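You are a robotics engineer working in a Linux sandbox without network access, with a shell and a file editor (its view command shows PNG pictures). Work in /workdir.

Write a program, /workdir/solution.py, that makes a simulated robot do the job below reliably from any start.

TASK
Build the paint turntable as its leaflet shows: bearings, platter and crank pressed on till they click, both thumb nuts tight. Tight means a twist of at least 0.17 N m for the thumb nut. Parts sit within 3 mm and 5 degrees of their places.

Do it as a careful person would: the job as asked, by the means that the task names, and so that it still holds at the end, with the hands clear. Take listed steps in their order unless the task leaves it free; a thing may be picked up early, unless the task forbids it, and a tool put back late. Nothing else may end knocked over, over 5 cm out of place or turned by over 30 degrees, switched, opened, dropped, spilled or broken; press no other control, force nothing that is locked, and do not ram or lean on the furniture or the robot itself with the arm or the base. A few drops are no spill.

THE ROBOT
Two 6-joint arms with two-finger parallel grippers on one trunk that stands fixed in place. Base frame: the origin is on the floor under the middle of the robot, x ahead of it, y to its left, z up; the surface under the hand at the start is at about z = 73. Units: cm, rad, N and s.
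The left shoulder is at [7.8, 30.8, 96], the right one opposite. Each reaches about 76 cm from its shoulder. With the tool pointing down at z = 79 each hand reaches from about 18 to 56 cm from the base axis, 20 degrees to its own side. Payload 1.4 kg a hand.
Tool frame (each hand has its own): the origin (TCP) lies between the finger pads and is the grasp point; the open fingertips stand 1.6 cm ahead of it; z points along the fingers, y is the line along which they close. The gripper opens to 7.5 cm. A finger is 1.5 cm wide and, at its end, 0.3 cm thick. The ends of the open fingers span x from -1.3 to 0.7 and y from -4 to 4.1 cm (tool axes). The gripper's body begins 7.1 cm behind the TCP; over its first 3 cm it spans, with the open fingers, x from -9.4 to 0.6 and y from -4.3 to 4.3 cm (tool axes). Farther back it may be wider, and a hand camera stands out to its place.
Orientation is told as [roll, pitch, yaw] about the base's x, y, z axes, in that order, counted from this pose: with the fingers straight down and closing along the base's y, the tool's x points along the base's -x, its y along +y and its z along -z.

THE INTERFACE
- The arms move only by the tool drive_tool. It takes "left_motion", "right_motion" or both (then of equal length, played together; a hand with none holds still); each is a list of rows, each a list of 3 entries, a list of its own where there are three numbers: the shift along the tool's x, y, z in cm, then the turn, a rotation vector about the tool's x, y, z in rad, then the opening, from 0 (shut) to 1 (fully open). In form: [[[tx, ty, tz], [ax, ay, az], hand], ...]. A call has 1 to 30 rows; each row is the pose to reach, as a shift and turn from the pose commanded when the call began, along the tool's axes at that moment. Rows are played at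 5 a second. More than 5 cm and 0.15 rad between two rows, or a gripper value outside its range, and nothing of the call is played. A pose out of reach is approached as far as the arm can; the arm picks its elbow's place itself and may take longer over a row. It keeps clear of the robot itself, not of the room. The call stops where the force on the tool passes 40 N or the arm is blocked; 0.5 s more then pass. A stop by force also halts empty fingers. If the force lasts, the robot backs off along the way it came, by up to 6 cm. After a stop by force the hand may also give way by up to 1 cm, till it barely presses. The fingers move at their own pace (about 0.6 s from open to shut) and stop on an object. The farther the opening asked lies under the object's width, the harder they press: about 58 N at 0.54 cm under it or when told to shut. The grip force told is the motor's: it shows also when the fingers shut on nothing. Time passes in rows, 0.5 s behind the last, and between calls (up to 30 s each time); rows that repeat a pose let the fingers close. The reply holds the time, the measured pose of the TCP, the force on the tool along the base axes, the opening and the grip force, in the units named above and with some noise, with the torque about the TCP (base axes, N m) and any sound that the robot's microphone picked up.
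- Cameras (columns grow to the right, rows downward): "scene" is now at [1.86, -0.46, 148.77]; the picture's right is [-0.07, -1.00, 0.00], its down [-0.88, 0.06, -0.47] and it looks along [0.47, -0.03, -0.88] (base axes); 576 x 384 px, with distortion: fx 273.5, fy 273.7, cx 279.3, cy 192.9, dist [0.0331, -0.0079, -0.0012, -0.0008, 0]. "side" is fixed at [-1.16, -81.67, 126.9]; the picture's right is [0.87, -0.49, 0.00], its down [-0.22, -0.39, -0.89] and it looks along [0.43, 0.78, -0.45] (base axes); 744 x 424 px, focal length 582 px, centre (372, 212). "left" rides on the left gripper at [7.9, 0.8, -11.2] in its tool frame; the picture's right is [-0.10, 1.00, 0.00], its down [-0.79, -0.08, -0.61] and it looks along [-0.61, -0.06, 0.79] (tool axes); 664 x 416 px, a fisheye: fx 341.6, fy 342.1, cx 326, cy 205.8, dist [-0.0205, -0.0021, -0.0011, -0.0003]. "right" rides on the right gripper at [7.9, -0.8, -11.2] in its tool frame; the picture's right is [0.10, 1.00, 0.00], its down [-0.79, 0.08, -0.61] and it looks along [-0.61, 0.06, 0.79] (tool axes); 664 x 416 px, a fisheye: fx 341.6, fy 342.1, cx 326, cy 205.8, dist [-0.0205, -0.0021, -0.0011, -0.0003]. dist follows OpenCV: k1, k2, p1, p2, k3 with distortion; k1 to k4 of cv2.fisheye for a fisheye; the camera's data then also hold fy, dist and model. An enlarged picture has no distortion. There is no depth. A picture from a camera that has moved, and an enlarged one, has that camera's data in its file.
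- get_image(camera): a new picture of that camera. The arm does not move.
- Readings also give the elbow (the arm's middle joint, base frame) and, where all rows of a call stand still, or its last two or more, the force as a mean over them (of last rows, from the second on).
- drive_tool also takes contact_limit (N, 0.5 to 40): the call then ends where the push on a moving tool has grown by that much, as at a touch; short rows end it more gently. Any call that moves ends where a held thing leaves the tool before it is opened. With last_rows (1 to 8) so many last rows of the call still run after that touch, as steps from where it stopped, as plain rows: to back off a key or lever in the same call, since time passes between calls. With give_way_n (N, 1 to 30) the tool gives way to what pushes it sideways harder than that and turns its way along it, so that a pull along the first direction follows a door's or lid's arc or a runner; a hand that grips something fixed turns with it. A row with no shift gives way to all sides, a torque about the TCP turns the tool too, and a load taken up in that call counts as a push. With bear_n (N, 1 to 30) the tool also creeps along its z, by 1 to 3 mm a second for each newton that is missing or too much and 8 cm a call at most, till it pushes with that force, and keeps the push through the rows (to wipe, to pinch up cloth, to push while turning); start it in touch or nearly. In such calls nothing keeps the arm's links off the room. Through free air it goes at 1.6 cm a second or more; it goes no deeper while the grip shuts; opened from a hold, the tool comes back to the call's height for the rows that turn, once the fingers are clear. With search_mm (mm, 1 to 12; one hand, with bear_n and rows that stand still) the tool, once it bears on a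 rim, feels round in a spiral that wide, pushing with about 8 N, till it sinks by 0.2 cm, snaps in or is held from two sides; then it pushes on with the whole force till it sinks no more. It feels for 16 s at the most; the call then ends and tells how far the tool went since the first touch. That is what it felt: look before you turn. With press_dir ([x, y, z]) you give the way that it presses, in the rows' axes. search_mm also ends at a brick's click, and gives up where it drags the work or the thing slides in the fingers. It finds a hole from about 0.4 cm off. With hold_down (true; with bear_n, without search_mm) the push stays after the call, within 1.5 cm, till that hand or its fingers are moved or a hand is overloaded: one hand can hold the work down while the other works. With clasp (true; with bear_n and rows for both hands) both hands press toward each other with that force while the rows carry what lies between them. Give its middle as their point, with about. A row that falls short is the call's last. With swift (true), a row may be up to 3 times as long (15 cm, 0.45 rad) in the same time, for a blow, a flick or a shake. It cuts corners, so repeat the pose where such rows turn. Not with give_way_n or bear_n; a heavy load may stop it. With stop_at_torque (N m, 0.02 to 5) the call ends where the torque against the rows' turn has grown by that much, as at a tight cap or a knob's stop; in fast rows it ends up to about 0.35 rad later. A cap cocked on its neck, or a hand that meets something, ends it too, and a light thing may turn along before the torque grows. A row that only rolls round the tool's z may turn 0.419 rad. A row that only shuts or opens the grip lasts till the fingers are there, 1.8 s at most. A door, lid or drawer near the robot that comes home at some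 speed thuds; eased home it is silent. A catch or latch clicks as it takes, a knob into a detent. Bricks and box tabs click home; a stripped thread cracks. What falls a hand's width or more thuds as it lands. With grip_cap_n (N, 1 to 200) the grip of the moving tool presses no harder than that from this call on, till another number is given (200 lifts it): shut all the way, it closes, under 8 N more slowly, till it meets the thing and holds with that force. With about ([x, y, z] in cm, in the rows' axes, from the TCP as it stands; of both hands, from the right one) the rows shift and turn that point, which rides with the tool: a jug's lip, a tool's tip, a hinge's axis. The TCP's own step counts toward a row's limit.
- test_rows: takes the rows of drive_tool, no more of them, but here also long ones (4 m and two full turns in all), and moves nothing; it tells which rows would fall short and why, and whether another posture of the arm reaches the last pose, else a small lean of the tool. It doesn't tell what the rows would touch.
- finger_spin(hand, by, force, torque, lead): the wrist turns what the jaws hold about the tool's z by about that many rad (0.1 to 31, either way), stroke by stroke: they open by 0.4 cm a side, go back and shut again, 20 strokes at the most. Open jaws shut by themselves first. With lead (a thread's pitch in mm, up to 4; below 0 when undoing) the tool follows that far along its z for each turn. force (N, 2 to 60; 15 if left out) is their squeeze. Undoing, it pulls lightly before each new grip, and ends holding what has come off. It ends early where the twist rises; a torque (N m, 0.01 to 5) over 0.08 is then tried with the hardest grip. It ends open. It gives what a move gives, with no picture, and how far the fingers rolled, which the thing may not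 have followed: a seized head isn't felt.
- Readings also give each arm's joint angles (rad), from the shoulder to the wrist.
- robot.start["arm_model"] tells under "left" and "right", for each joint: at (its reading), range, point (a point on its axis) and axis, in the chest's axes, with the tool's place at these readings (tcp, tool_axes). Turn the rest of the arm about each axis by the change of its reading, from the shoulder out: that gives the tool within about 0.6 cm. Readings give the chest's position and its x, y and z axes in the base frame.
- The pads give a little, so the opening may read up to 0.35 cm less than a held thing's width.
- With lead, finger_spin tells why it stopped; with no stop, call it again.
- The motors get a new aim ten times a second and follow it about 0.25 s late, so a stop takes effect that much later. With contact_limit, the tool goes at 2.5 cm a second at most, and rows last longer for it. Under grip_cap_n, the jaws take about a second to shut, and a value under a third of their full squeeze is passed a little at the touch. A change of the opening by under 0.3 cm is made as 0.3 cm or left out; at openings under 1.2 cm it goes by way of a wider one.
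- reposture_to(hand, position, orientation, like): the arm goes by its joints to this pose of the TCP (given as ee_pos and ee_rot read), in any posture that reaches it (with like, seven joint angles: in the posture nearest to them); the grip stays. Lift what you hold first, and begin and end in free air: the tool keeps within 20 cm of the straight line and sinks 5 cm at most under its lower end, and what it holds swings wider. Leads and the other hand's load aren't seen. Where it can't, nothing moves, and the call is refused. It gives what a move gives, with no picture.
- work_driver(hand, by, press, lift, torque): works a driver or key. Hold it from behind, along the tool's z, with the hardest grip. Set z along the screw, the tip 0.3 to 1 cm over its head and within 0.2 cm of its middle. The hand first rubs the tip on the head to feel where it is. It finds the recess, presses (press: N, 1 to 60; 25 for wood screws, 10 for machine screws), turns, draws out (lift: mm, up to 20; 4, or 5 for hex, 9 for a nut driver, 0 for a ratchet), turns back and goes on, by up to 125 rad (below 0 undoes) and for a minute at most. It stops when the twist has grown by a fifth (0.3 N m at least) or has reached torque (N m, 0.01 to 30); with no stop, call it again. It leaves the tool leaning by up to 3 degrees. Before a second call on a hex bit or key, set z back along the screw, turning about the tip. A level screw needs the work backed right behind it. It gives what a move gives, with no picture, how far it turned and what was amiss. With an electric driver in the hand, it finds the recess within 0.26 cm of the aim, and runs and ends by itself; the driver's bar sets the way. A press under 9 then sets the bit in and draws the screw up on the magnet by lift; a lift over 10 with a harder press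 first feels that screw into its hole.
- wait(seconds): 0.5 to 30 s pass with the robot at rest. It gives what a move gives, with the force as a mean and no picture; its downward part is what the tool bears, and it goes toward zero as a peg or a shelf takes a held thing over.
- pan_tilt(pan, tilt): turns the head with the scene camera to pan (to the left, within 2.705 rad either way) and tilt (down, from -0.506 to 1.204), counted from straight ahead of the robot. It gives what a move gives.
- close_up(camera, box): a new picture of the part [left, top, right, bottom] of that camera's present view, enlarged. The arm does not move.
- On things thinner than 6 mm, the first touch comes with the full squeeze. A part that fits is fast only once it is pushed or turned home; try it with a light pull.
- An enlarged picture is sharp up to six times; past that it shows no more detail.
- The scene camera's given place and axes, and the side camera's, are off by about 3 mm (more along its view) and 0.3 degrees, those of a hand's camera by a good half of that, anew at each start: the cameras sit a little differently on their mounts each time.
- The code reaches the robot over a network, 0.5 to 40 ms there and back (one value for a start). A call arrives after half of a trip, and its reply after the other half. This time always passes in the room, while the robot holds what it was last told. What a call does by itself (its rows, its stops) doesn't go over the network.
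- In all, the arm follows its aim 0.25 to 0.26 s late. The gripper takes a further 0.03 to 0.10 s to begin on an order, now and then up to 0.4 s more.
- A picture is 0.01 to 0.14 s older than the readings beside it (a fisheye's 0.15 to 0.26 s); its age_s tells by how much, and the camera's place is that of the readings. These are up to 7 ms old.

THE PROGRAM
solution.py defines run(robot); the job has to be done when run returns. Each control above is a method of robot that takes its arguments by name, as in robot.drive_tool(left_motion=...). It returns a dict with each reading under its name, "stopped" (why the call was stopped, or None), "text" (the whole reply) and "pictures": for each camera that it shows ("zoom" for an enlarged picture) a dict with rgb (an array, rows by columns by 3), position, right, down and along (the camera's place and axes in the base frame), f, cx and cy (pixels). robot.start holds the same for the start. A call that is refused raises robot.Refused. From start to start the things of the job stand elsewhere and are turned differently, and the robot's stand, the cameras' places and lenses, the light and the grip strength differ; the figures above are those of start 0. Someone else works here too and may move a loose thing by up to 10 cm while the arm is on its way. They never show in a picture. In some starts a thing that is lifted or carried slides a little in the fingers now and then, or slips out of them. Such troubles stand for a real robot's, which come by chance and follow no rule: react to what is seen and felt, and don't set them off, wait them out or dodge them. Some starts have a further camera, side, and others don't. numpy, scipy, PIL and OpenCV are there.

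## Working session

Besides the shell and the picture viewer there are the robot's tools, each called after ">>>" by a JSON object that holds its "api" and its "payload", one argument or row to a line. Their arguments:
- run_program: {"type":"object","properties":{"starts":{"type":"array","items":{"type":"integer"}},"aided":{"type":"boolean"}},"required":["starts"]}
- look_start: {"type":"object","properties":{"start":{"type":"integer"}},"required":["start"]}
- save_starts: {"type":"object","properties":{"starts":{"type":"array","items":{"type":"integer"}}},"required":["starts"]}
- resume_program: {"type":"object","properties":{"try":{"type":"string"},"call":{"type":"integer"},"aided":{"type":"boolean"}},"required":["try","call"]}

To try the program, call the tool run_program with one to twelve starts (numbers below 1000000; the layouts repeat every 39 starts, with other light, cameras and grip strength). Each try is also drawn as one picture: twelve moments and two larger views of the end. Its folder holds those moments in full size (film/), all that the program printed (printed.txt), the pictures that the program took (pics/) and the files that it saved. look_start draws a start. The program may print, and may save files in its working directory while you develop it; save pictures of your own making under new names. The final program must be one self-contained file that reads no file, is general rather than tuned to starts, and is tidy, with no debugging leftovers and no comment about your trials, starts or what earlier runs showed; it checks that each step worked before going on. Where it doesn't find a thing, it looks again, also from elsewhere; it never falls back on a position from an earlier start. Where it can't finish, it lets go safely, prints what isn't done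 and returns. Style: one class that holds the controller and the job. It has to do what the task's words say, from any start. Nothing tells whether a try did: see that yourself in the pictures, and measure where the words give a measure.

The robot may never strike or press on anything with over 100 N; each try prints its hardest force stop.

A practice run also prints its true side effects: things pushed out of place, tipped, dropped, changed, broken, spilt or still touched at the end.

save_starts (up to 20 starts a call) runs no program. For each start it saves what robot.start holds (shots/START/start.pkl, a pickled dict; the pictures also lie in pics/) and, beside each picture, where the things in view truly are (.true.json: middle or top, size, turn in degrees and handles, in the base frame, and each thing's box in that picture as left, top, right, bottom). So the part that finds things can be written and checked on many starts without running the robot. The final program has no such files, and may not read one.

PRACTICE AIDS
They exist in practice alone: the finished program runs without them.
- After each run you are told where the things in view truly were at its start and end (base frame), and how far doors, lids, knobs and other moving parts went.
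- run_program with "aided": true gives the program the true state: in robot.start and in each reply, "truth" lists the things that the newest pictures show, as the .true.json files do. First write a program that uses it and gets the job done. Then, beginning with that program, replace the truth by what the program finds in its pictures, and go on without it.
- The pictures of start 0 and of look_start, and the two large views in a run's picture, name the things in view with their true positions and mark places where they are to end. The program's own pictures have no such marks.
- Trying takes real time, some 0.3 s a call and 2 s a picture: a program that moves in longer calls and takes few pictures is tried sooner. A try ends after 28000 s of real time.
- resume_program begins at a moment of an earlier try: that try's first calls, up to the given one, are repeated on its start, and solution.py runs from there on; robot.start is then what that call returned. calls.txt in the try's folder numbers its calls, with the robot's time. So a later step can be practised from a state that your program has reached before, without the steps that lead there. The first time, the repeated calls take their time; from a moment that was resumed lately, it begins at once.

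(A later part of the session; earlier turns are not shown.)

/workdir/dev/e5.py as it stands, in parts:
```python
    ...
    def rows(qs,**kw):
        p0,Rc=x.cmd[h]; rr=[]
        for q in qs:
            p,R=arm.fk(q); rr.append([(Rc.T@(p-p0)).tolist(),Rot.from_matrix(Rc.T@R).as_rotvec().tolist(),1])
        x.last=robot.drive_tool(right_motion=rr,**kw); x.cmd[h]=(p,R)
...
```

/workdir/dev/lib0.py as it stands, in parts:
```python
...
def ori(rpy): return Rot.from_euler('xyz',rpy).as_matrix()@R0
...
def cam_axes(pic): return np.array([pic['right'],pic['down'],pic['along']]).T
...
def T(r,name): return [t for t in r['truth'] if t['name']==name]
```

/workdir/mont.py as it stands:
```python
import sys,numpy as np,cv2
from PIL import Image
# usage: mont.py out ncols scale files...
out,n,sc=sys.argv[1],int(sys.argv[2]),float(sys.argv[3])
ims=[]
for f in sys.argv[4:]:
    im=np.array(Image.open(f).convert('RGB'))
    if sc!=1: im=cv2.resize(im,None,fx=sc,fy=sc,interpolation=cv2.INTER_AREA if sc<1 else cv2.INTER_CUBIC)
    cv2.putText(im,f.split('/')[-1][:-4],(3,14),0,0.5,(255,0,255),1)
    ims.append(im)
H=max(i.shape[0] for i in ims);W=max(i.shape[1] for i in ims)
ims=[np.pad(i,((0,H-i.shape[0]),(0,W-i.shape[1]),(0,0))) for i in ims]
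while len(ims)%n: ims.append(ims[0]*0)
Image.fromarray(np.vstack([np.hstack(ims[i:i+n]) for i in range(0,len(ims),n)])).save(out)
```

View /workdir/pics/m.png

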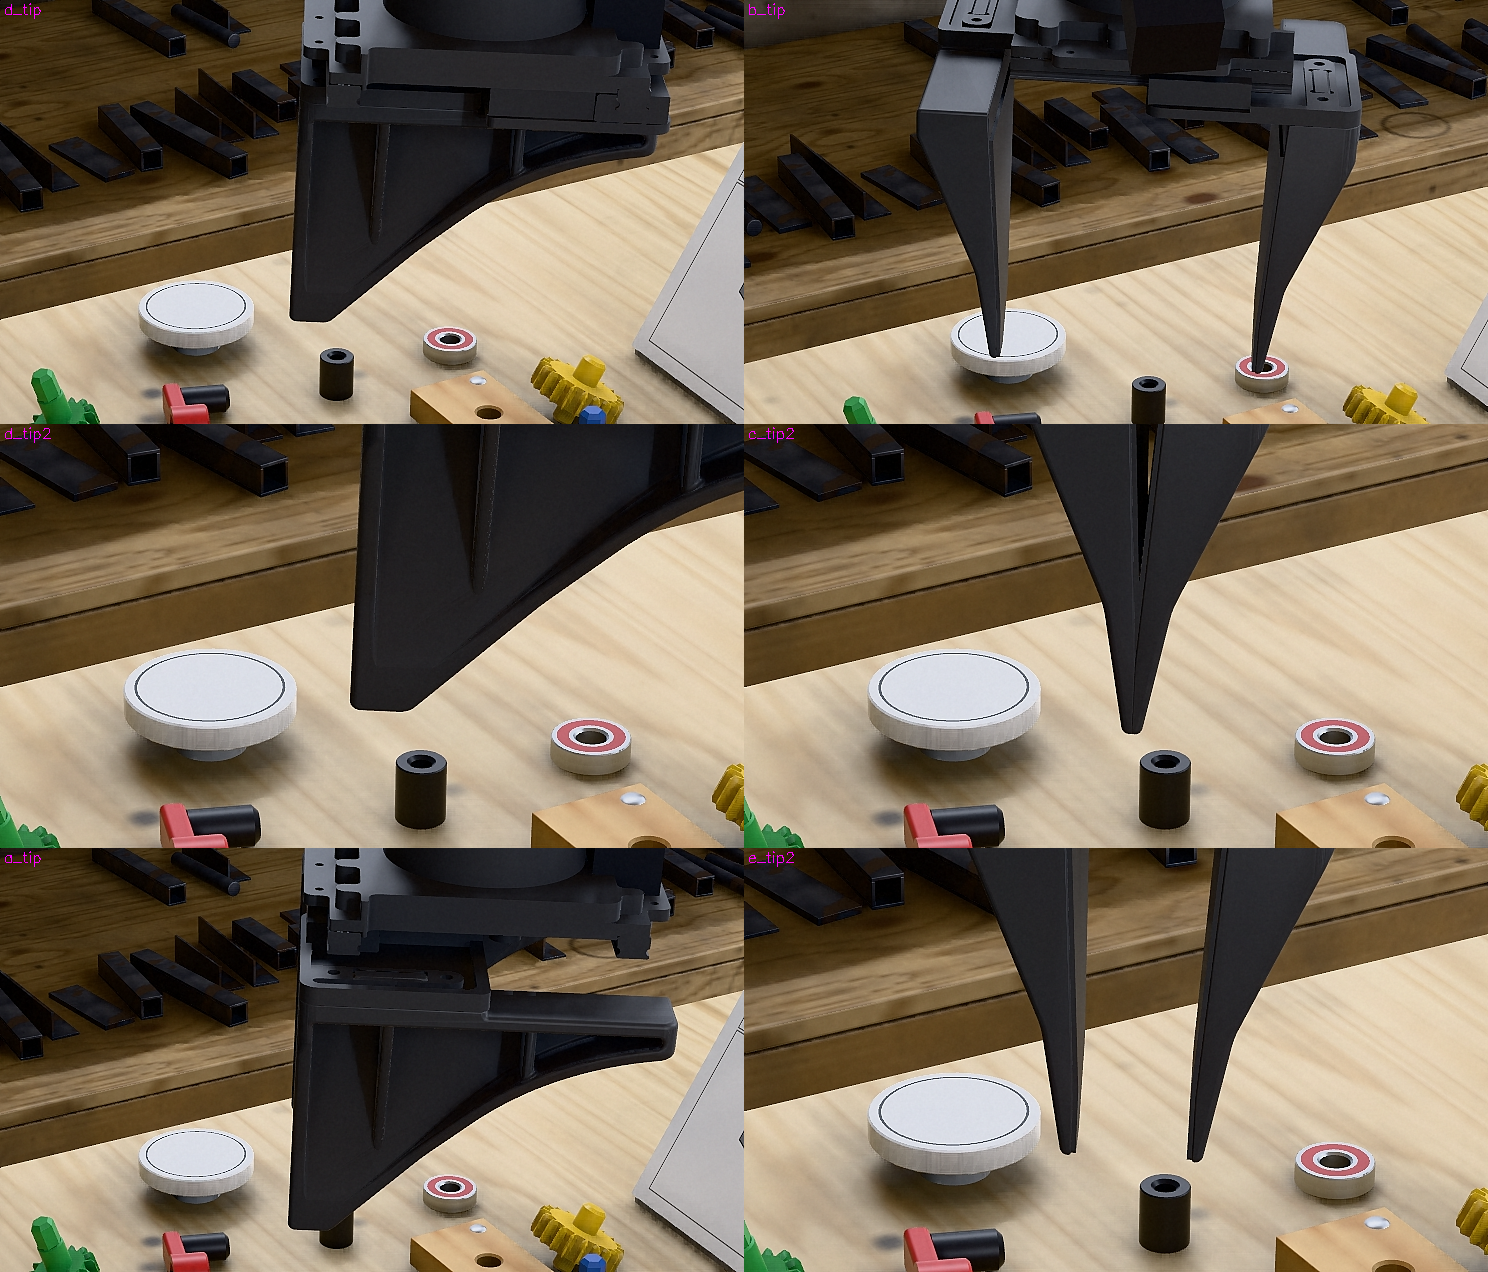

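View /workdir/pics/m2.png

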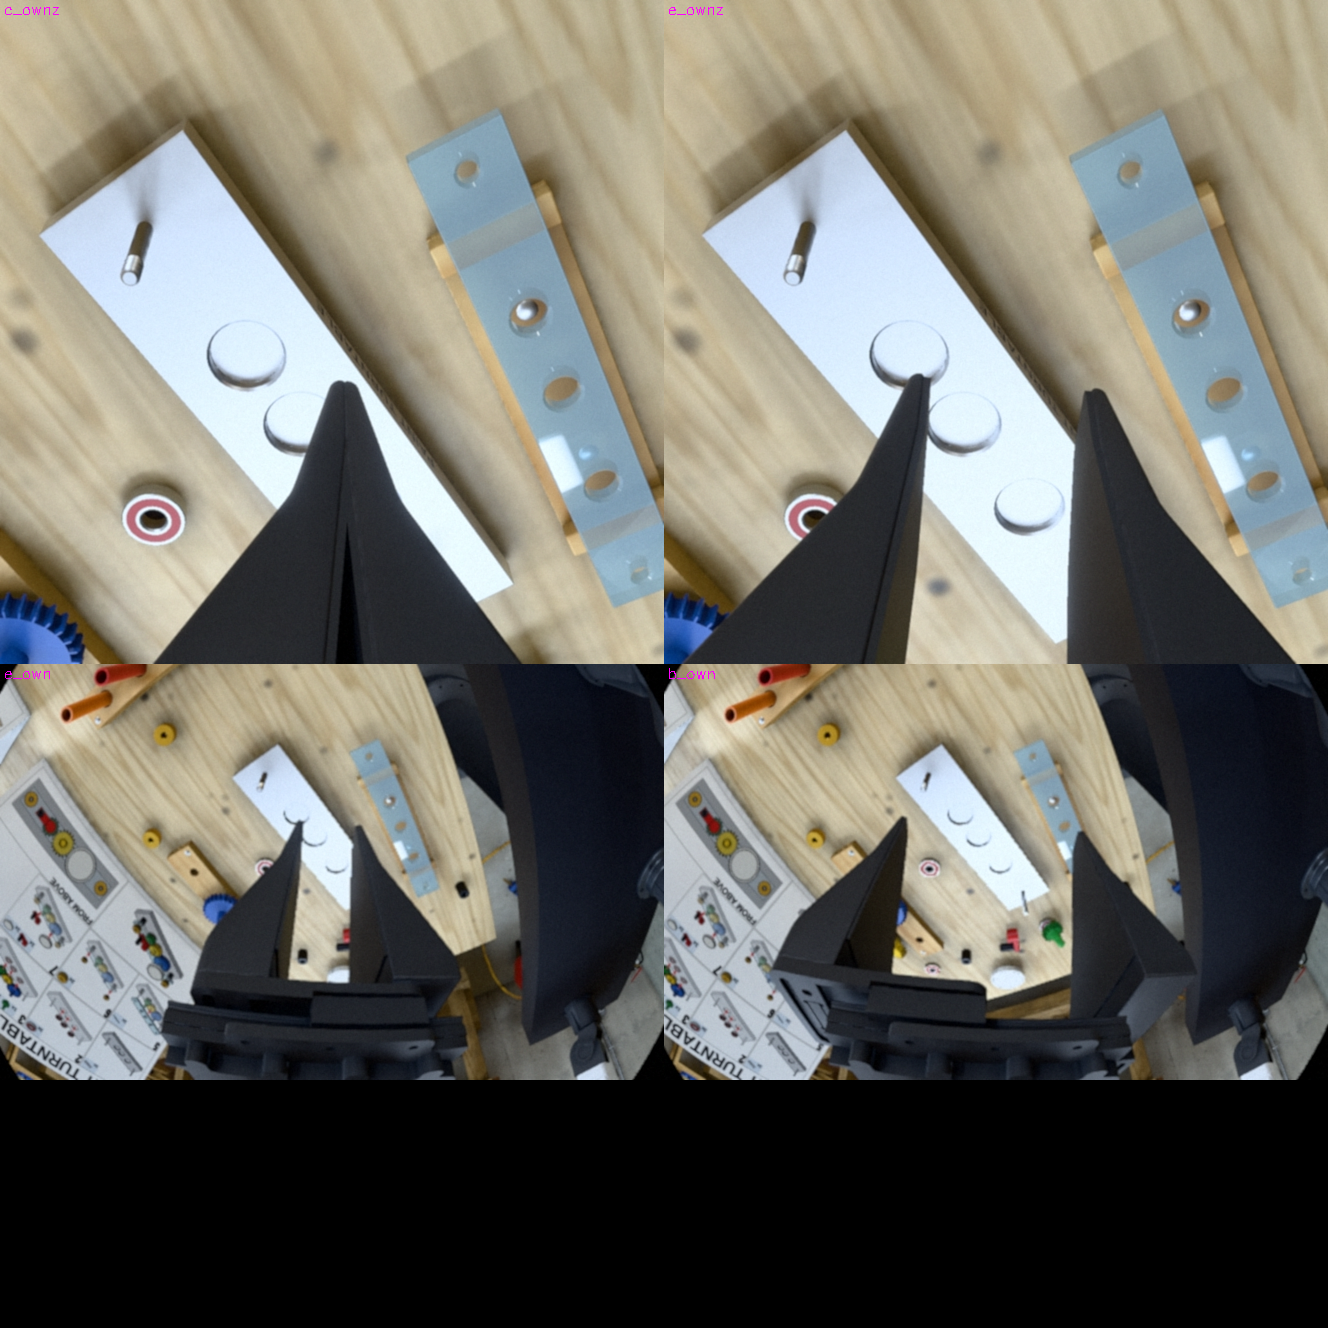

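```bash
cd /workdir; cat > dev/c8.py <<'E'
exec(open('dev/lib0.py').read())
L={e['name']:e for e in pickle.load(open('runs/012_start0/log.pkl','rb'))[1:]}
def bp(name,pts,ax,val):
    e=L[name];pic=e['pic'];p=np.array(e['read']['right_ee_pos']);R=ori(e['read']['right_ee_rot'])
    o=R.T@(np.array(pic['position'])-p)
    for u in pts:
        d=R.T@cam_axes(pic)@np.array([(u[0]-pic['cx'])/pic['f'],(u[1]-pic['cy'])/pic['f'],1])
        print(name,u,np.round(o+d*(val-o[ax])/d[ax],2))
bp('d_tip',[(290,321),(330,322),(298,125),(400,267),(480,208),(560,172),(654,155),(669,100)],1,0)
bp('d_tip2',[(351,709-424),(410,712-424),(362,0),(530,620-424),(640,535-424)],1,0)
bp('c_tip2',[(1122-744,733-424),(1142-744,733-424),(1104-744,607-424),(1173-744,610-424),(1032-744,0),(1266-744,0),(1139-744,585-424),(1133-744,0),(1153-744,0)],0,.7)
bp('b_tip',[(991-744,356),(1000-744,356),(974-744,272),(1001-744,272),(918-744,135),(990-744,113),(1254-744,372),(1262-744,372),(1283-744,293),(1259-744,293),(1355-744,165),(1282-744,160)],0,.7)
bp('a_big',[(262,66),(245,66),(262,87),(402,66)],1,0) 
E
python dev/c8.py; python mont.py pics/m.png 2 1 runs/012_start0/a_big.png runs/012_start0/b_big.png
```

```text
d_tip (290, 321) [0.54 0.   1.52]
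d_tip (330, 322) [-0.67  0.    1.54]
d_tip (298, 125) [ 0.42  0.   -4.87]
d_tip (400, 267) [-2.7   0.   -0.34]
d_tip (480, 208) [-4.98  0.   -2.3 ]
d_tip (560, 172) [-7.25  0.   -3.49]
d_tip (654, 155) [-9.95  0.   -4.06]
d_tip (669, 100) [-10.23   0.    -5.78]
d_tip2 (351, 285) [0.54 0.   1.51]
d_tip2 (410, 288) [-0.65  0.    1.56]
d_tip2 (362, 0) [ 0.43  0.   -4.69]
d_tip2 (530, 196) [-2.97  0.   -0.53]
d_tip2 (640, 111) [-5.05  0.   -2.41]
c_tip2 (378, 309) [0.7  0.08 1.58]
c_tip2 (398, 309) [ 0.7  -0.32  1.57]
c_tip2 (360, 183) [ 0.7   0.49 -1.19]
c_tip2 (429, 186) [ 0.7  -0.86 -1.17]
c_tip2 (288, 0) [ 0.7   1.94 -5.02]
c_tip2 (522, 0) [ 0.7  -2.51 -5.15]
c_tip2 (395, 161) [ 0.7  -0.18 -1.69]
c_tip2 (389, 0) [ 0.7   0.02 -5.07]
c_tip2 (409, 0) [ 0.7  -0.36 -5.09]
b_tip (247, 356) [0.7  3.89 1.39]
b_tip (256, 356) [0.7  3.62 1.38]
b_tip (230, 272) [ 0.7   4.38 -1.37]
b_tip (257, 272) [ 0.7   3.59 -1.4 ]
b_tip (174, 135) [ 0.7   5.96 -5.66]
b_tip (246, 113) [ 0.7   3.9  -6.39]
b_tip (510, 372) [ 0.7  -3.96  1.69]
b_tip (518, 372) [ 0.7  -4.2   1.68]
b_tip (539, 293) [ 0.7  -4.68 -0.96]
b_tip (515, 293) [ 0.7  -3.98 -0.94]
b_tip (611, 165) [ 0.7  -6.51 -5.08]
b_tip (538, 160) [ 0.7  -4.43 -5.17]
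a_big (262, 66) [  8.69   0.   -18.97]
a_big (245, 66) [  9.95   0.   -18.95]
a_big (262, 87) [  8.75   0.   -17.42]
a_big (402, 66) [ -1.68   0.   -19.09]
```

View /workdir/pics/m.png

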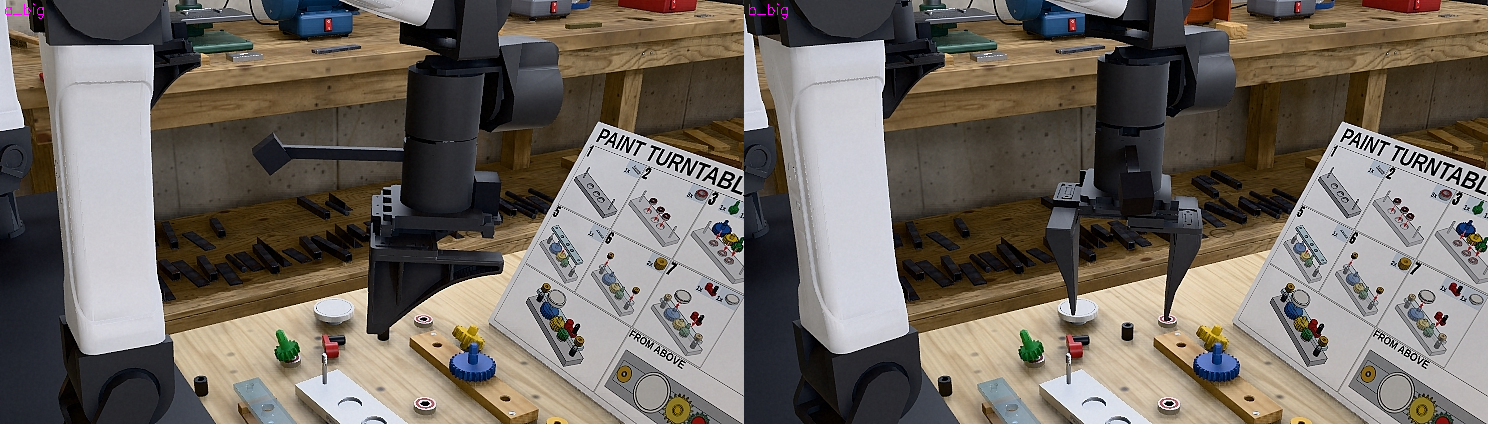

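```bash
cd /workdir
python - <<'E'
import pickle,numpy as np
np.set_printoptions(precision=3,suppress=True)
d=pickle.load(open('shots/0/start.pkl','rb'))
for h in('left','right'):
    m=d['arm_model'][h]
    for k,v in m.items(): print(h,k,np.array(v).round(3).tolist())
print({k:v for k,v in d['pictures']['scene'].items() if k!='rgb'})
print({k:v for k,v in d['pictures']['left'].items() if k!='rgb'})
print(d.keys())
E
python - <<'E'
import json
j=json.load(open('/workdir/shots/0/pics/000_scene.true.json'));print(j.keys());print(j['things'][:3])
E
```

```text
left at [-0.416, 0.109, 0.0, 1.716, 1.325, 1.58, -0.408]
left range [[-2.583, 3.019], [-1.536, 2.059], [0.0, 0.0], [0.035, 3.054], [-1.536, 1.536], [0.035, 3.107], [-2.059, 2.059]]
left point [[6.0, 30.0, -4.09], [7.83, 30.81, 0.0], [7.83, 30.81, 0.0], [10.44, 31.96, 26.24], [33.51, 42.16, 25.91], [37.07, 43.74, 18.48], [33.42, 42.16, 14.98]]
left axis [[0.0, 0.0, -1.0], [-0.404, 0.915, 0.0], [0.0, 0.0, 0.0], [-0.404, 0.915, 0.0], [-0.404, 0.915, 0.0], [0.915, 0.404, -0.008], [0.011, -0.006, 1.0]]
dict_keys(['time_s', 'things'])
[{'name': 'turntable base', 'centre': [36.1, -17.4, 75.8], 'size': [22.5, 6.0, 5.5], 'yaw': -84.0, 'tilt': 0, 'foot_top_z': [73.0, 78.5], 'box': [290, 193, 369, 225]}, {'name': 'blue gear', 'centre': [52.0, -14.0, 76.0], 'size': [5.6, 5.5, 4.7], 'yaw': -90.0, 'tilt': 0, 'foot_top_z': [73.6, 78.3], 'box': [303, 155, 320, 170]}, {'name': 'yellow gear', 'centre': [56.5, -7.1, 74.6], 'size': [4.4, 4.4, 3.3], 'yaw': -90.0, 'tilt': 29, 'foot_top_z': [72.0, 77.3], 'box': [282, 148, 295, 159]}]Traceback (most recent call last):
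  File "<stdin>", line 6, in <module>
numpy._core._exceptions._UFuncOutputCastingError: Cannot cast ufunc 'multiply' output from dtype('float64') to dtype('bool') with casting rule 'same_kind'
```

```bash
cd /workdir; python - <<'E'
import pickle,numpy as np
np.set_printoptions(precision=3,suppress=True)
d=pickle.load(open('shots/0/start.pkl','rb'))
for h in('left','right'):
    m=d['arm_model'][h]
    for k,v in m.items(): print(h,k,v)
print({k:v for k,v in d['pictures']['scene'].items() if k!='rgb'})
print({k:v for k,v in d['pictures']['left'].items() if k!='rgb'})
print(d.keys())
E
cat dev/c6.py | head -60; cat dev/e5.py
```

```text
left at [-0.41626, 0.10856, 0.0, 1.71566, 1.32505, 1.58022, -0.40753]
left range [[-2.58309, 3.01942], [-1.53589, 2.05949], [0.0, 0.0], [0.03491, 3.05433], [-1.53589, 1.53589], [0.03491, 3.10669], [-2.05949, 2.05949]]
left point [[6.0, 30.0, -4.09], [7.83, 30.81, 0.0], [7.83, 30.81, 0.0], [10.44, 31.96, 26.24], [33.51, 42.16, 25.91], [37.07, 43.74, 18.48], [33.42, 42.16, 14.98]]
left axis [[0.0, 0.0, -1.0], [-0.4043, 0.9146, 0.0], [0.0, 0.0, 0.0], [-0.4043, 0.9146, 0.0], [-0.4043, 0.9146, 0.0], [0.9146, 0.4043, -0.0076], [0.0108, -0.0056, 0.9999]]
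left slides [False, False, False, False, False, False, False]
left tcp [28.88, 42.19, 1.93]
left tool_axes [[-0.9999, -0.0087, 0.0108], [-0.0086, 0.9999, 0.0057], [-0.0108, 0.0056, -0.9999]]
right at [0.18396, 0.1014, 0.0, 1.65632, 1.38125, 1.5619, 0.18221]
right range [[-2.58309, 3.01942], [-1.53589, 2.05949], [0.0, 0.0], [0.03491, 3.05433], [-1.53589, 1.53589], [0.03491, 3.10669], [-2.05949, 2.05949]]
right point [[6.0, -30.0, -4.09], [7.97, -29.63, 0.0], [7.97, -29.63, 0.0], [10.59, -29.14, 26.26], [35.35, -24.54, 27.61], [39.26, -23.81, 20.22], [35.38, -24.5, 16.68]]
right axis [[0.0, 0.0, 1.0], [-0.1829, 0.9831, 0.0], [0.0, 0.0, 0.0], [-0.1829, 0.9831, 0.0], [-0.1829, 0.9831, 0.0], [-0.9831, -0.1829, -0.0027], [0.001, 0.0093, -1.0]]
right slides [False, False, False, False, False, False, False]
right tcp [30.99, -24.39, 3.58]
right tool_axes [[-1.0, -0.0018, -0.001], [-0.0018, 1.0, 0.0093], [0.001, 0.0093, -1.0]]
{'position': array([  1.86,  -0.46, 148.77]), 'right': array([-0.072, -0.997,  0.   ]), 'down': array([-0.878,  0.063, -0.475]), 'along': array([ 0.474, -0.034, -0.88 ]), 'f': 273.5, 'cx': 279.3, 'cy': 192.9, 'fy': 273.7, 'dist': array([ 0.033, -0.008, -0.001, -0.001,  0.   ]), 'model': 'radial', 'age_s': 0.03}
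{'position': array([ 21.18,  42.78, 109.34]), 'right': array([0.087, 0.996, 0.004]), 'down': array([ 0.794, -0.072,  0.603]), 'along': array([ 0.601, -0.05 , -0.798]), 'f': 341.6, 'cx': 326.0, 'cy': 205.8, 'fy': 342.1, 'dist': array([-0.021, -0.002, -0.001, -0.   ]), 'model': 'fisheye', 'age_s': 0.213}
dict_keys(['stopped', 'text', 'clock', 'left_ee_pos', 'left_ee_rot', 'left_wrist_force', 'left_wrist_torque', 'left_grip_width', 'left_grip_force', 'left_joint angles', 'left_elbow', 'right_ee_pos', 'right_ee_rot', 'right_wrist_force', 'right_wrist_torque', 'right_grip_width', 'right_grip_force', 'right_joint angles', 'right_elbow', 'chest position', 'chest axes', 'head pan, tilt', 'pictures', 'arm_model'])
import sys; sys.path.insert(0,'dev')
import pickle,glob
from vis0 import *; from lib0 import ori,T as TT; from kin0 import Arm,J
from PIL import Image
np.set_printoptions(precision=2,suppress=True,linewidth=200)
L,W=11.25,3.0
rect=np.vstack([line([-L,-W,0],[L,-W,0],50),line([L,-W,0],[L,W,0],20),line([L,W,0],[-L,W,0],50),line([-L,W,0],[-L,-W,0],20)])
for f in sys.argv[1:]:
    st,rec=pickle.load(open(f,'rb')); h='right'
    arm=Arm(st['arm_model'][h],np.array(st['chest position']))
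    B=TT(st,'turntable base')[0]; TB=pose(rv([0,0,np.radians(B['yaw'])]),B['centre'][:2]+[74.5])
    X=inv(pose(ori(st[h+'_ee_rot']),st[h+'_ee_pos']))@campose(st['pictures'][h])
    D=None; res={}
    for tag,qc,r,pic in rec:
        img=pic['rgb'].astype(np.float32); C=campose(pic)
        dark=cv2.dilate((img.max(2)<70).astype(np.uint8),np.ones((9,9),np.uint8)).astype(np.float32)
        def model(T): return rect[samp(dark,px(pic,ap(T,rect[:,:3]))[None])[0]<.1]
        T=coarse(pic,img,inv(C)@TB,lambda T:rect) if D is None else inv(C)@D
        T,rr,g,M=refine(pic,cv2.GaussianBlur(img,(0,0),.8),T,model,Rs=(30,20,16,10,6,4,3,2,2) if D is None else (10,6,4,3,2,2))
        if D is None: Image.fromarray(draw(pic,T,M)).save('pics/m.png')
        D=C@T; E=TB@inv(T)@inv(X); pc,Rc=arm.fk(qc)
        res.setdefault(tag,[]).append(np.r_[E[:3,3]-pc,(C@inv(X))[:3,3]-pc,E[:3,3]-(C@inv(X))[:3,3],np.mean(np.abs(rr)<.6),pc])
    for t,v in res.items():
        v=np.array(v)
        if t=='j1': print(np.c_[v[:,-2]-v[0,-2],v[:,-2]-v[0,-2]+v[:,4],v[:,-2]-v[0,-2]+v[:,1]-v[0,7]].T)
        else: print(t.ljust(14),'true-cmd mean',v[:,:3].mean(0),'sd',v[1:,:3].std(0),'read-cmd sd',v[1:,3:6].std(0),'true-read',v[:,6:9].mean(0),v[:,6:9].std(0),'inl %.2f'%v[:,9].min())
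def run(robot):
    x=X(robot); st=robot.start; h='right'
    x.open={h:1,'left':1}
    arm=Arm(st['arm_model'][h],np.array(st['chest position']))
    x.cmd[h]=arm.fk(arm.q0)
    B=T(st,'turntable base')[0]; c=np.array(B['centre'])
    rec=[]
    def rows(qs,**kw):
        p0,Rc=x.cmd[h]; rr=[]
        for q in qs:
            p,R=arm.fk(q); rr.append([(Rc.T@(p-p0)).tolist(),Rot.from_matrix(Rc.T@R).as_rotvec().tolist(),1])
        x.last=robot.drive_tool(right_motion=rr,**kw); x.cmd[h]=(p,R)
    def note(tag,q):
        pic=robot.close_up(camera=h,box=[126,0,526,300])['pictures']['zoom']
        rec.append((tag,np.array(q),{k:v for k,v in x.last.items() if k.startswith(h) or k in('clock','stopped')},pic))
    P=np.array([c[0]-1,c[1],82.]); R=tool(0.1,.17)
    x.go(h,P+[0,0,4],R);x.go(h,P,R,hold=3)
    q0=arm.ik(P,R,arm.q0)
    d=np.radians([.5,1.5,-1.2,.8,.8,.8])
    rng=np.random.default_rng(0)
    side=np.radians([1,0,0,0,1.5,1.5])
    def path(p,up,n): return [arm.ik(p+[0,0,up*(1-(i+1)/n)],R,q0) for i in range(n)]
    for k in range(10):
        p=P+rng.uniform(-.3,.3,3); q=arm.ik(p,R,q0); top=arm.ik(p+[0,0,2.5],R,q0)
        rows([top-side,top-side,top,top]+path(p,2.5,4)+[q]); note('rehearse_fast',q)
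    for k in range(10):
        p=P+rng.uniform(-.3,.3,3); q=arm.ik(p,R,q0); top=arm.ik(p+[0,0,2.5],R,q0)
        rows([top-side,top-side]+[a-side*max(0,1-(i+1)/6) for i,a in enumerate(path(p,2.5,12))]+[q]); note('rehearse_slow',q)
    for k in range(10):
        p=P+rng.uniform(-.3,.3,3); q=arm.ik(p,R,q0); n=12
        rows([q+d*(-1)**(i//2)*1.4*(1-(i//2+1)/n) for i in range(2*n)]); note('dither2',q)
    for k in range(10):
        p=P+rng.uniform(-.3,.3,3); q=arm.ik(p,R,q0); n=28
        rows([q+d*(-1)**i*1.9*min(1,1.3-1.3*(i+1)/n) for i in range(n)]); note('dither1',q)
    for k in range(10):
        p=P+rng.uniform(-.3,.3,3); q=arm.ik(p,R,q0); n=12
        rows([q+d*(-1)**i*1.5*min(1,3-3*(i+1)/n) for i in range(n)]); note('dither1s',q)
    q=q0.copy()
    for k in range(24):
        q=q+np.radians([.12,0,0,0,0,0])*(1 if k<10 else -1)
        rows([q]); note('j1',q)
    pickle.dump((st,rec),open('rec.pkl','wb'))
```

```bash
mkdir -p /workdir/src; cd /workdir; cat > src/10_geometry.py <<'E'
"""Builds the paint turntable: bearings, gears, sleeves, cover, thumb nuts, platter and crank.

Units are cm, rad, N and s. A pose is a 4 x 4 matrix; a shape is a list of convex pieces, each an array of corners.
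"""
from types import SimpleNamespace

import cv2
import numpy as np
from scipy.optimize import least_squares
from scipy.spatial import ConvexHull
from scipy.spatial.transform import Rotation

DEG = np.pi / 180
TABLE = 73.0
UP = np.array([0.0, 0.0, 1.0])
JOINTS = [0, 1, 3, 4, 5, 6]
inv = np.linalg.inv
norm = np.linalg.norm


# ---------------------------------------------------------------- poses

def pose(shift=(0, 0, 0), turn=(0, 0, 0)):
    """The pose with this origin and this rotation vector."""
    result = np.eye(4)
    result[:3, :3] = cv2.Rodrigues(np.asarray(turn, float))[0]
    result[:3, 3] = shift
    return result


def spin(angle):
    return pose(turn=(0, 0, angle))


def lifted(place, height):
    return pose((0, 0, height)) @ place


def twist(place):
    """Origin and rotation vector of a pose, as six numbers."""
    return np.r_[place[:3, 3], Rotation.from_matrix(place[:3, :3]).as_rotvec()]


def apply(place, points):
    return np.asarray(points, float) @ place[:3, :3].T + place[:3, 3]


def heading(place):
    return np.arctan2(place[1, 0], place[0, 0])


def lean(place):
    """The angle between a pose's z axis and the vertical."""
    return np.arccos(np.clip(place[2, 2], -1, 1))


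def wrap(angle, period=2 * np.pi):
    return (angle + period / 2) % period - period / 2


def tool_pose(point, yaw, tilt):
    """Fingers down, then tipped forward by tilt about their closing line, then turned by yaw."""
    return pose(point) @ spin(yaw) @ pose(turn=(0, np.pi - tilt, 0))


# ---------------------------------------------------------------- the arms' kinematics

def forward(arm, angles):
    """Tool poses and Jacobians for one set of joint angles or an array of them."""
    angles = np.asarray(angles, float)
    link = np.broadcast_to(np.eye(4), angles.shape[:-1] + (4, 4))
    axes, points = [], []
    for joint in range(6):
        axes.append(link[..., :3, :3] @ arm.axes[joint])
        points.append(link[..., :3, :3] @ arm.points[joint] + link[..., :3, 3])
        angle = (angles[..., joint] - arm.zero[joint])[..., None, None]
        screw = arm.screws[joint]
        link = link @ (np.eye(4) + np.sin(angle) * screw + (1 - np.cos(angle)) * (screw @ screw))
    tool = link @ arm.tool
    axes, points = np.stack(axes, -1), np.stack(points, -1)
    return tool, np.concatenate([np.cross(axes, tool[..., :3, 3:] - points, axis=-2), axes], -2)


def solve_joints(arm, tools, guess=None):
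    """Joint angles for an array of tool poses, and how far each set stays inside the joints' ranges."""
    tools = np.asarray(tools).reshape(-1, 4, 4)
    if guess is None:
        wrist = tools[:, :3, 3] - 24 * tools[:, :3, 2] - arm.points[0]
        bearing = np.arctan2(wrist[:, 1], wrist[:, 0])
        yaw = np.arctan2(-tools[:, 0, 1], tools[:, 1, 1])
        angles = np.tile([0, 0.7, 1.7, 0.6, np.pi / 2, 0], (len(tools), 1))
        angles[:, 0] = bearing * arm.axes[0, 2]
        angles[:, 5] = wrap(yaw - bearing) * -arm.axes[0, 2]
    else:
        angles = np.broadcast_to(guess, (len(tools), 6)).copy()
    for _ in range(25):
        now, jacobian = forward(arm, angles)
        turn = Rotation.from_matrix(tools[:, :3, :3] @ now[:, :3, :3].transpose(0, 2, 1)).as_rotvec()
        error = np.c_[tools[:, :3, 3] - now[:, :3, 3], turn]
        if np.abs(error).max() < 1e-5:
            break
        step = np.linalg.solve(jacobian, error[..., None])[..., 0]
        angles += step / np.maximum(1, np.abs(step).max(1, keepdims=True) / 0.35)
        angles[:, 2] = np.maximum(angles[:, 2], 0.1)
    room = np.minimum(angles - arm.limits[:, 0], arm.limits[:, 1] - angles).min(1)
    return angles, np.where(np.abs(error).max(1) < 1e-3, room, -1)


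def make_arm(name, start):
    """The kinematic model and the controller's state of one arm."""
    model, chest = start['arm_model'][name], np.array(start['chest position'])
    axes = np.array(model['axis'])[JOINTS]
    axes /= norm(axes, axis=1, keepdims=True)
    points = np.array(model['point'])[JOINTS] + chest
    screws = np.zeros((6, 4, 4))
    screws[:, :3, :3] = np.cross(np.eye(3), axes[:, None])
    screws[:, :3, 3] = np.cross(points, axes)
    tool = pose(np.array(model['tcp']) + chest, Rotation.from_matrix(np.array(model['tool_axes']).T).as_rotvec())
    limits = np.array(model['range'])[JOINTS]
    limits[2, 0] = 0.35
    zero = np.array(model['at'])[JOINTS]
    return SimpleNamespace(name=name, axes=axes, points=points, screws=screws, tool=tool, limits=limits, zero=zero,
                           read=zero.copy(), aim=zero.copy(), offset=np.zeros(6), opening=7.5, width=7.5)

E
cat > dev/t1.py <<'E'
exec(open('src/10_geometry.py').read())
import pickle,time
np.set_printoptions(precision=3,suppress=True,linewidth=160)
st=pickle.load(open('shots/0/start.pkl','rb'))
for h in('left','right'):
    a=make_arm(h,st); T,J=forward(a,a.zero); print(T[:3,3],st[h+'_ee_pos'])
    sy=1 if h=='left' else -1
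    tools=[tool_pose((x,sy*20,75),y*DEG,t*DEG) for x in(25,45,55,62) for y in (-60,0,60) for t in (0,20,40)]
    t=time.time(); q,room=solve_joints(a,tools); print(time.time()-t)
    print(np.c_[q,room][::4])
    print(solve_joints(a,[tool_pose((8,sy*55,98),sy*1.5,0)]))
    for e in (0.035,.2,.35,.5,.7):
        q=np.array([0,1.57,e,0,1.57,0]); print(e,forward(a,q)[1][:3,1], norm(forward(a,q)[1][:3,1]-forward(a,q)[1][:3,3]))
E
python dev/t1.py
```

```text
[28.87 42.19 97.94] [28.89, 42.19, 97.94]
0.039305925369262695
[[ 0.577  0.388  2.437  0.316  1.571 -0.47   0.617]
 [ 0.52   0.19   2.745 -0.099  1.742  0.494  0.31 ]
 [ 0.817  0.414  2.493  0.473  2.234  1.946  0.113]
 [ 0.226  0.917  1.437  0.787  1.571  0.226  0.749]
 [ 0.288  0.739  1.761  0.558  1.91   1.321  0.738]
 [ 0.081  0.884  1.588  0.224  1.013 -0.837  0.978]
 [ 0.12   1.241  0.792  1.109  1.571  1.168  0.427]
 [ 0.155  1.576  0.1    1.241  1.301 -0.861 -1.   ]
 [ 0.202  0.994  1.413  0.048  1.7    0.156  1.063]]
(array([[-1.492,  0.086,  1.737,  1.319,  1.571,  0.008]]), array([0.216]))
0.035 [ -0.024   0.    -74.951] 51.35007074958174
0.2 [ -7.999   0.    -74.283] 51.610654240245196
0.35 [-15.065   0.001 -72.546] 51.54305310807629
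0.5 [-21.792   0.001 -69.772] 51.1858076804072
0.7 [-29.975   0.001 -64.572] 50.262633375205105
[ 30.98 -24.39  99.59] [30.98, -24.37, 99.58]
0.037020206451416016
[[ 0.284  0.308  2.574  0.259  1.571  1.331  0.48 ]
 [ 0.52   0.19   2.745 -0.1    1.742  0.494  0.309]
 [ 0.234  0.215  2.99  -0.586  1.085 -0.68   0.065]
 [ 0.226  0.917  1.437  0.787  1.571  0.226  0.749]
 [ 0.223  0.691  1.862  0.346  1.317 -0.793  1.19 ]
 [ 0.346  1.036  1.252  0.706  2.256  1.34   0.719]
 [ 0.263  1.376  0.519  1.247  1.571 -0.784  0.169]
 [ 0.203  1.575  0.1    1.353  1.901  1.231 -1.   ]
 [ 0.203  0.994  1.412  0.047  1.701  0.156  1.062]]
(array([[-1.492,  0.086,  1.737,  1.319,  1.571,  0.008]]), array([0.217]))
0.035 [ -0.02    0.    -74.942] 51.34338289652795
0.2 [ -7.994   0.    -74.275] 51.60432212585337
0.35 [-15.059   0.    -72.539] 51.53708373804775
0.5 [-21.785   0.    -69.766] 51.180236427998175
0.7 [-29.967   0.001 -64.568] 50.25764414084963
```

```bash
cd /workdir; sed -i 's/angles\[:, 2\] = np.maximum(angles\[:, 2\], 0.1)/angles[:, 2] = np.maximum(angles[:, 2], 0.3)/; s/limits\[2, 0\] = 0.35/limits[2, 0] = 0.42/' src/10_geometry.py
cat > dev/e7.py <<'E'
import pickle
def run(robot):
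    st=robot.start; a=make_arm('right',st); rec=[]
    def play(qs,**kw):
        T0=inv(forward(a,a.aim)[0]); rows=[]
        for q in qs:
            t=twist(T0@forward(a,q)[0]); rows.append([t[:3].tolist(),t[3:].tolist(),0.4])
        r=robot.drive_tool(right_motion=rows,**kw); a.aim=np.array(qs[-1]); a.read=np.array(r['right_joint angles'])[JOINTS]
        p=pose(r['right_ee_pos'],(Rotation.from_euler('xyz',r['right_ee_rot'])*Rotation.from_rotvec([0,np.pi,0])).as_rotvec())
        a.read=solve_joints(a,p,a.read)[0][0] if False else a.read
        a.pos=np.array(r['right_ee_pos'])
        if r['stopped'] or 'out of reach' in r['text']: print(r['text'][-300:])
        return r
    def goto(q):
        n=int(np.abs(q-a.aim).max()/.06)+2
        play([a.aim+(q-a.aim)*(i+1)/n for i in range(n)])
    def note(tag,*x): rec.append((tag,a.aim.copy(),a.read.copy(),a.pos.copy())+x)
    rng=np.random.default_rng(0)
    q0=solve_joints(a,tool_pose((42,-18,84),.3,.2))[0][0]
    goto(q0); e=np.eye(6)*DEG
    for j in(3,4):
        for name,prof in(('b2_1',[-2.2,-2.2,0]),('b2_3',[-2.2,-2.2,-1.2,-.6,0]),('b3_1',[-3.5,-3.5,0]),('b3_2',[-3.5,-3.5,-1.5,0]),('b2_5',[-2.2,-2.2,-1,-.7,-.45,-.2,0])):
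            goto(q0)
            for k in range(8):
                q=q0+e[j]*rng.uniform(-.3,.3); play([q+e[j]*p for p in prof]); note('%d%s'%(j,name),j)
        for amp in(.6,.8,1.,1.2,1.5,1.8,2.2):
            for k in range(6):
                c=q0.copy(); c[j]=a.read[j]; play([c]); note('pre'); play([c+e[j]*amp*(-1)**k,c]); note('pulse',j,amp*(-1)**k)
    for k in range(10):
        q=q0+e[1]*rng.uniform(-.3,.3)
        play([q-e[1]*4,q-e[1]*4]); note('j2up'); play([q-e[1]*x for x in(1.5,1,.5,0)]); note('j2down')
    pickle.dump(rec,open('rec.pkl','wb'))
E
cat src/10_geometry.py dev/e7.py > solution.py
```

```text
(no output)
```

>>> {"api": "run_program", "payload": {
  "starts": [12,31]
}}

```text
start 12: the program ran to its end; ended at 286 s after 279 calls; force stops 0; side effects: none; picture: runs/013_start12/film.png
truly, at the start (base frame, cm): turntable base middle [36.6, -10.3, 75.8], turned -84.0 degrees; blue gear middle [52.0, -9.0, 76.0], turned -90.0 degrees; yellow gear middle [47.4, -27.5, 74.7], turned -9.0 degrees; green gear middle [37.5, -27.9, 75.3], turned 158.0 degrees; spacer sleeve middle [51.9, 18.3, 74.0], turned 34.0 degrees; spacer sleeve middle [59.4, 4.9, 74.0], turned -28.0 degrees; clear cover middle [26.9, -8.5, 74.6], turned -89.0 degrees; ball bearing middle [33.9, 11.6, 73.4], turned 151.0 degrees; ball bearing middle [21.7, 7.3, 73.4], turned -113.0 degrees; ball bearing middle [21.2, -2.5, 73.4], turned -124.0 degrees; thumb nut middle [28.0, 10.8, 73.7], turned 15.0 degrees; thumb nut middle [43.5, -17.4, 73.7], turned 87.0 degrees; white platter middle [46.8, 10.8, 74.0], turned 134.0 degrees; red crank middle [46.1, 2.3, 73.9], turned -174.0 degrees; blue pipe middle [31.5, -38.5, 78.1], turned 90.0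 degrees; white pipe middle [36.5, -38.5, 78.1], turned 90.0 degrees
truly, at the end (base frame, cm): turntable base middle [36.6, -10.3, 75.8], turned -84.0 degrees; blue gear middle [52.0, -9.0, 76.0], turned -90.0 degrees; yellow gear middle [47.4, -27.5, 74.7], turned -9.0 degrees; green gear middle [37.5, -27.9, 75.3], turned 158.0 degrees; spacer sleeve middle [51.9, 18.3, 74.0], turned 34.0 degrees; spacer sleeve middle [59.4, 4.9, 74.0], turned -28.0 degrees; clear cover middle [26.9, -8.5, 74.6], turned -89.0 degrees; ball bearing middle [33.9, 11.6, 73.4], turned 151.0 degrees; ball bearing middle [21.7, 7.3, 73.4], turned -113.0 degrees; ball bearing middle [21.2, -2.5, 73.4], turned -124.0 degrees; thumb nut middle [28.0, 10.8, 73.7], turned 15.0 degrees; thumb nut middle [43.5, -17.4, 73.7], turned 87.0 degrees; white platter middle [46.8, 10.8, 74.0], turned 134.0 degrees; red crank middle [46.1, 2.3, 73.9], turned -174.0 degrees; red pipe middle [41.5, -38.5, 78.1], turned 90.0 degrees; orange pipe middle [46.5, -38.5, 78.1], turned 90.0 degrees

start 31: the program ran to its end; ended at 286 s after 279 calls; force stops 0; side effects: none; picture: runs/013_start31/film.png
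truly, at the start (base frame, cm): turntable base middle [48.5, -4.3, 75.8], turned -90.0 degrees; blue gear middle [63.7, -28.6, 75.3], turned -76.0 degrees; yellow gear middle [58.0, -20.7, 74.7], turned 98.0 degrees; green gear middle [43.3, -21.8, 75.3], turned 71.0 degrees; spacer sleeve middle [49.4, 15.2, 74.0], turned -123.0 degrees; spacer sleeve middle [31.0, 10.1, 74.0], turned 71.0 degrees; clear cover middle [37.0, -4.3, 74.6], turned -90.0 degrees; ball bearing middle [35.8, 11.9, 73.4], turned -44.0 degrees; ball bearing middle [54.6, 0.9, 73.4], turned -165.0 degrees; ball bearing middle [41.6, 15.9, 73.4], turned 136.0 degrees; thumb nut middle [52.2, 10.6, 73.7], turned -104.0 degrees; thumb nut middle [56.5, -6.6, 73.7], turned -94.0 degrees; white platter middle [60.2, 16.8, 74.0], turned 172.0 degrees; red crank middle [42.8, -2.4, 73.9], turned 106.0 degrees; blue pipe middle [41.5, -33.5, 78.1], turned 90.0 degrees; white pipe middle [46.5, -33.5, 78.1], turned 90.0 degrees
truly, at the end (base frame, cm): turntable base middle [48.5, -4.3, 75.8], turned -90.0 degrees; blue gear middle [63.7, -28.6, 75.3], turned -76.0 degrees; yellow gear middle [58.0, -20.7, 74.7], turned 98.0 degrees; green gear middle [43.3, -21.8, 75.3], turned 71.0 degrees; spacer sleeve middle [49.4, 15.2, 74.0], turned -123.0 degrees; spacer sleeve middle [31.0, 10.1, 74.0], turned 71.0 degrees; clear cover middle [37.0, -4.3, 74.6], turned -90.0 degrees; ball bearing middle [35.8, 11.9, 73.4], turned -44.0 degrees; ball bearing middle [54.6, 0.9, 73.4], turned -165.0 degrees; ball bearing middle [41.6, 15.9, 73.4], turned 136.0 degrees; thumb nut middle [52.2, 10.6, 73.7], turned -104.0 degrees; thumb nut middle [56.5, -6.6, 73.7], turned -94.0 degrees; white platter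 middle [60.2, 16.8, 74.0], turned 172.0 degrees; red crank middle [42.8, -2.4, 73.9], turned 106.0 degrees; blue pipe middle [41.5, -33.5, 78.1], turned 90.0 degrees; white pipe middle [46.5, -33.5, 78.1], turned 90.0 degrees
```

```bash
cd /workdir; cat > dev/c9.py <<'E'
import pickle,numpy as np,sys
np.set_printoptions(precision=2,suppress=True,linewidth=200)
for f in sys.argv[1:]:
    rec=pickle.load(open(f,'rb')); res={}
    for i,r in enumerate(rec):
        tag=r[0]
        if tag=='pulse': res.setdefault(('pulse',r[4],abs(r[5])),[]).append(np.degrees(r[2]-rec[i-1][2])[r[4]])
        elif tag=='j2down': res.setdefault(tag,[]).append(np.r_[np.degrees(r[2]-rec[i-1][2]),np.degrees(r[1]-r[2])[1]])
        elif tag not in('pre','j2up'): res.setdefault(tag,[]).append(np.degrees(r[1]-r[2])[r[4]])
    for k,v in res.items(): v=np.array(v); print(k,v,'sd %.2f'%v.std() if v.ndim==1 and k[0]!='pulse' else '')
E
python dev/c9.py runs/013_start*/rec.pkl
```

```text
3b2_1 [0.99 0.83 0.81 0.62 0.87 0.64 0.86 1.11] sd 0.15
3b2_3 [0.82 0.94 0.7  0.61 0.72 0.63 0.82 0.89] sd 0.11
3b3_1 [1.01 0.94 1.19 1.15 1.03 1.14 1.19 1.17] sd 0.09
3b3_2 [1.15 1.13 1.1  1.09 0.68 0.77 1.02 1.02] sd 0.16
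3b2_5 [0.58 0.93 0.93 0.68 0.79 1.03 0.94 0.6 ] sd 0.16
('pulse', 3, 0.6) [0. 0. 0. 0. 0. 0.] 
('pulse', 3, 0.8) [0.   0.   0.11 0.   0.   0.  ] 
('pulse', 3, 1.0) [ 0.    0.    0.11 -0.11  0.    0.  ] 
('pulse', 3, 1.2) [0.11 0.   0.29 0.   0.11 0.  ] 
('pulse', 3, 1.5) [0.29 0.   0.52 0.   0.52 0.  ] 
('pulse', 3, 1.8) [ 0.57 -0.17  0.4  -0.52  0.4  -0.4 ] 
('pulse', 3, 2.2) [ 0.52 -0.63  0.52 -0.29  0.4  -0.4 ] 
4b2_1 [0.91 0.76 0.81 0.83 0.97 0.98 0.87 0.94] sd 0.08
4b2_3 [0.79 0.95 0.81 0.77 0.75 0.89 0.94 0.83] sd 0.07
4b3_1 [1.24 0.7  1.28 0.88 1.09 1.09 1.19 0.97] sd 0.18
4b3_2 [1.03 0.97 1.09 1.02 0.84 1.09 0.83 1.01] sd 0.09
4b2_5 [0.83 0.74 0.92 0.71 0.82 0.65 0.62 0.73] sd 0.09
('pulse', 4, 0.6) [0. 0. 0. 0. 0. 0.] 
('pulse', 4, 0.8) [0. 0. 0. 0. 0. 0.] 
('pulse', 4, 1.0) [0. 0. 0. 0. 0. 0.] 
('pulse', 4, 1.2) [0. 0. 0. 0. 0. 0.] 
('pulse', 4, 1.5) [ 0.23 -0.11  0.17 -0.17  0.06 -0.06] 
('pulse', 4, 1.8) [ 0.4  -0.23  0.4  -0.17  0.4  -0.23] 
('pulse', 4, 2.2) [ 0.52 -0.29  0.63 -0.4   0.52 -0.23] 
j2down [[ 0.11  1.09  0.11 -0.17  0.    0.    1.34]
 [ 0.    1.32  0.11 -0.17  0.    0.    1.07]
 [-0.11  1.66  0.23 -0.17 -0.06  0.    1.03]
 [ 0.11  1.49  0.11 -0.17  0.    0.    1.24]
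 [ 0.11  1.55  0.23 -0.17  0.    0.    1.36]
 [ 0.    1.32  0.11 -0.17 -0.06  0.    1.32]
 [ 0.23  1.38  0.23 -0.17  0.    0.    1.31]
 [ 0.    1.66  0.23 -0.17  0.    0.    1.16]
 [ 0.    1.38  0.23 -0.17  0.    0.    1.35]
 [ 0.    1.09  0.23 -0.17  0.    0.    1.21]] 
3b2_1 [1.14 0.81 0.79 0.89 1.08 0.79 0.95 0.8 ] sd 0.13
3b2_3 [0.92 1.04 0.74 0.99 1.28 1.01 1.03 0.7 ] sd 0.17
3b3_1 [1.39 1.49 1.06 1.24 0.89 1.35 1.45 1.55] sd 0.21
3b3_2 [1.25 0.99 1.07 1.24 1.   1.15 1.18 1.  ] sd 0.10
3b2_5 [0.27 0.91 0.5  0.55 0.88 0.61 0.52 0.8 ] sd 0.20
('pulse', 3, 0.6) [-0.06 -0.06  0.06 -0.06  0.   -0.06] 
('pulse', 3, 0.8) [0. 0. 0. 0. 0. 0.] 
('pulse', 3, 1.0) [0.11 0.   0.   0.   0.23 0.  ] 
('pulse', 3, 1.2) [ 0.    0.    0.06 -0.06  0.   -0.06] 
('pulse', 3, 1.5) [ 0.29 -0.11  0.11 -0.23  0.11 -0.29] 
('pulse', 3, 1.8) [ 0.34 -0.23  0.29 -0.4   0.52 -0.29] 
('pulse', 3, 2.2) [ 0.57 -0.4   0.92 -0.52  0.63 -0.29] 
4b2_1 [0.67 0.81 0.91 1.04 0.96 0.86 0.86 0.99] sd 0.11
4b2_3 [0.89 0.71 0.91 0.87 0.68 0.76 0.81 0.93] sd 0.09
4b3_1 [1.23 1.2  0.98 1.27 1.2  0.96 0.78 1.19] sd 0.16
4b3_2 [0.79 0.96 1.08 1.12 1.06 1.02 0.99 0.88] sd 0.10
4b2_5 [0.59 0.78 0.91 0.81 0.81 0.81 0.78 0.83] sd 0.09
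('pulse', 4, 0.6) [ 0.   -0.11  0.11  0.    0.   -0.11] 
('pulse', 4, 0.8) [ 0.    0.11  0.    0.    0.   -0.11] 
('pulse', 4, 1.0) [ 0.    0.    0.   -0.11  0.11  0.  ] 
('pulse', 4, 1.2) [ 0.   -0.11  0.11  0.    0.   -0.06] 
('pulse', 4, 1.5) [ 0.11 -0.17  0.06 -0.17  0.11 -0.11] 
('pulse', 4, 1.8) [ 0.29 -0.06  0.29 -0.29  0.4  -0.23] 
('pulse', 4, 2.2) [ 0.29 -0.46  0.4  -0.23  0.4  -0.4 ] 
j2down [[ 0.11  1.78 -0.11  0.11  0.34  0.    1.18]
 [ 0.    1.55  0.    0.    0.    0.    1.02]
 [ 0.17  1.6   0.    0.11  0.11  0.    0.81]
 [ 0.    1.66  0.    0.11  0.    0.    0.68]
 [-0.11  1.26  0.    0.11  0.    0.    1.37]
 [ 0.    1.55  0.    0.11  0.11  0.    1.16]
 [-0.11  1.66 -0.11  0.11  0.11  0.    1.04]
 [ 0.    1.78 -0.11  0.11  0.11  0.    1.17]
 [ 0.11  1.89  0.    0.11  0.11  0.    1.25]
 [ 0.23  1.66  0.    0.11  0.11  0.    1.05]] 
```

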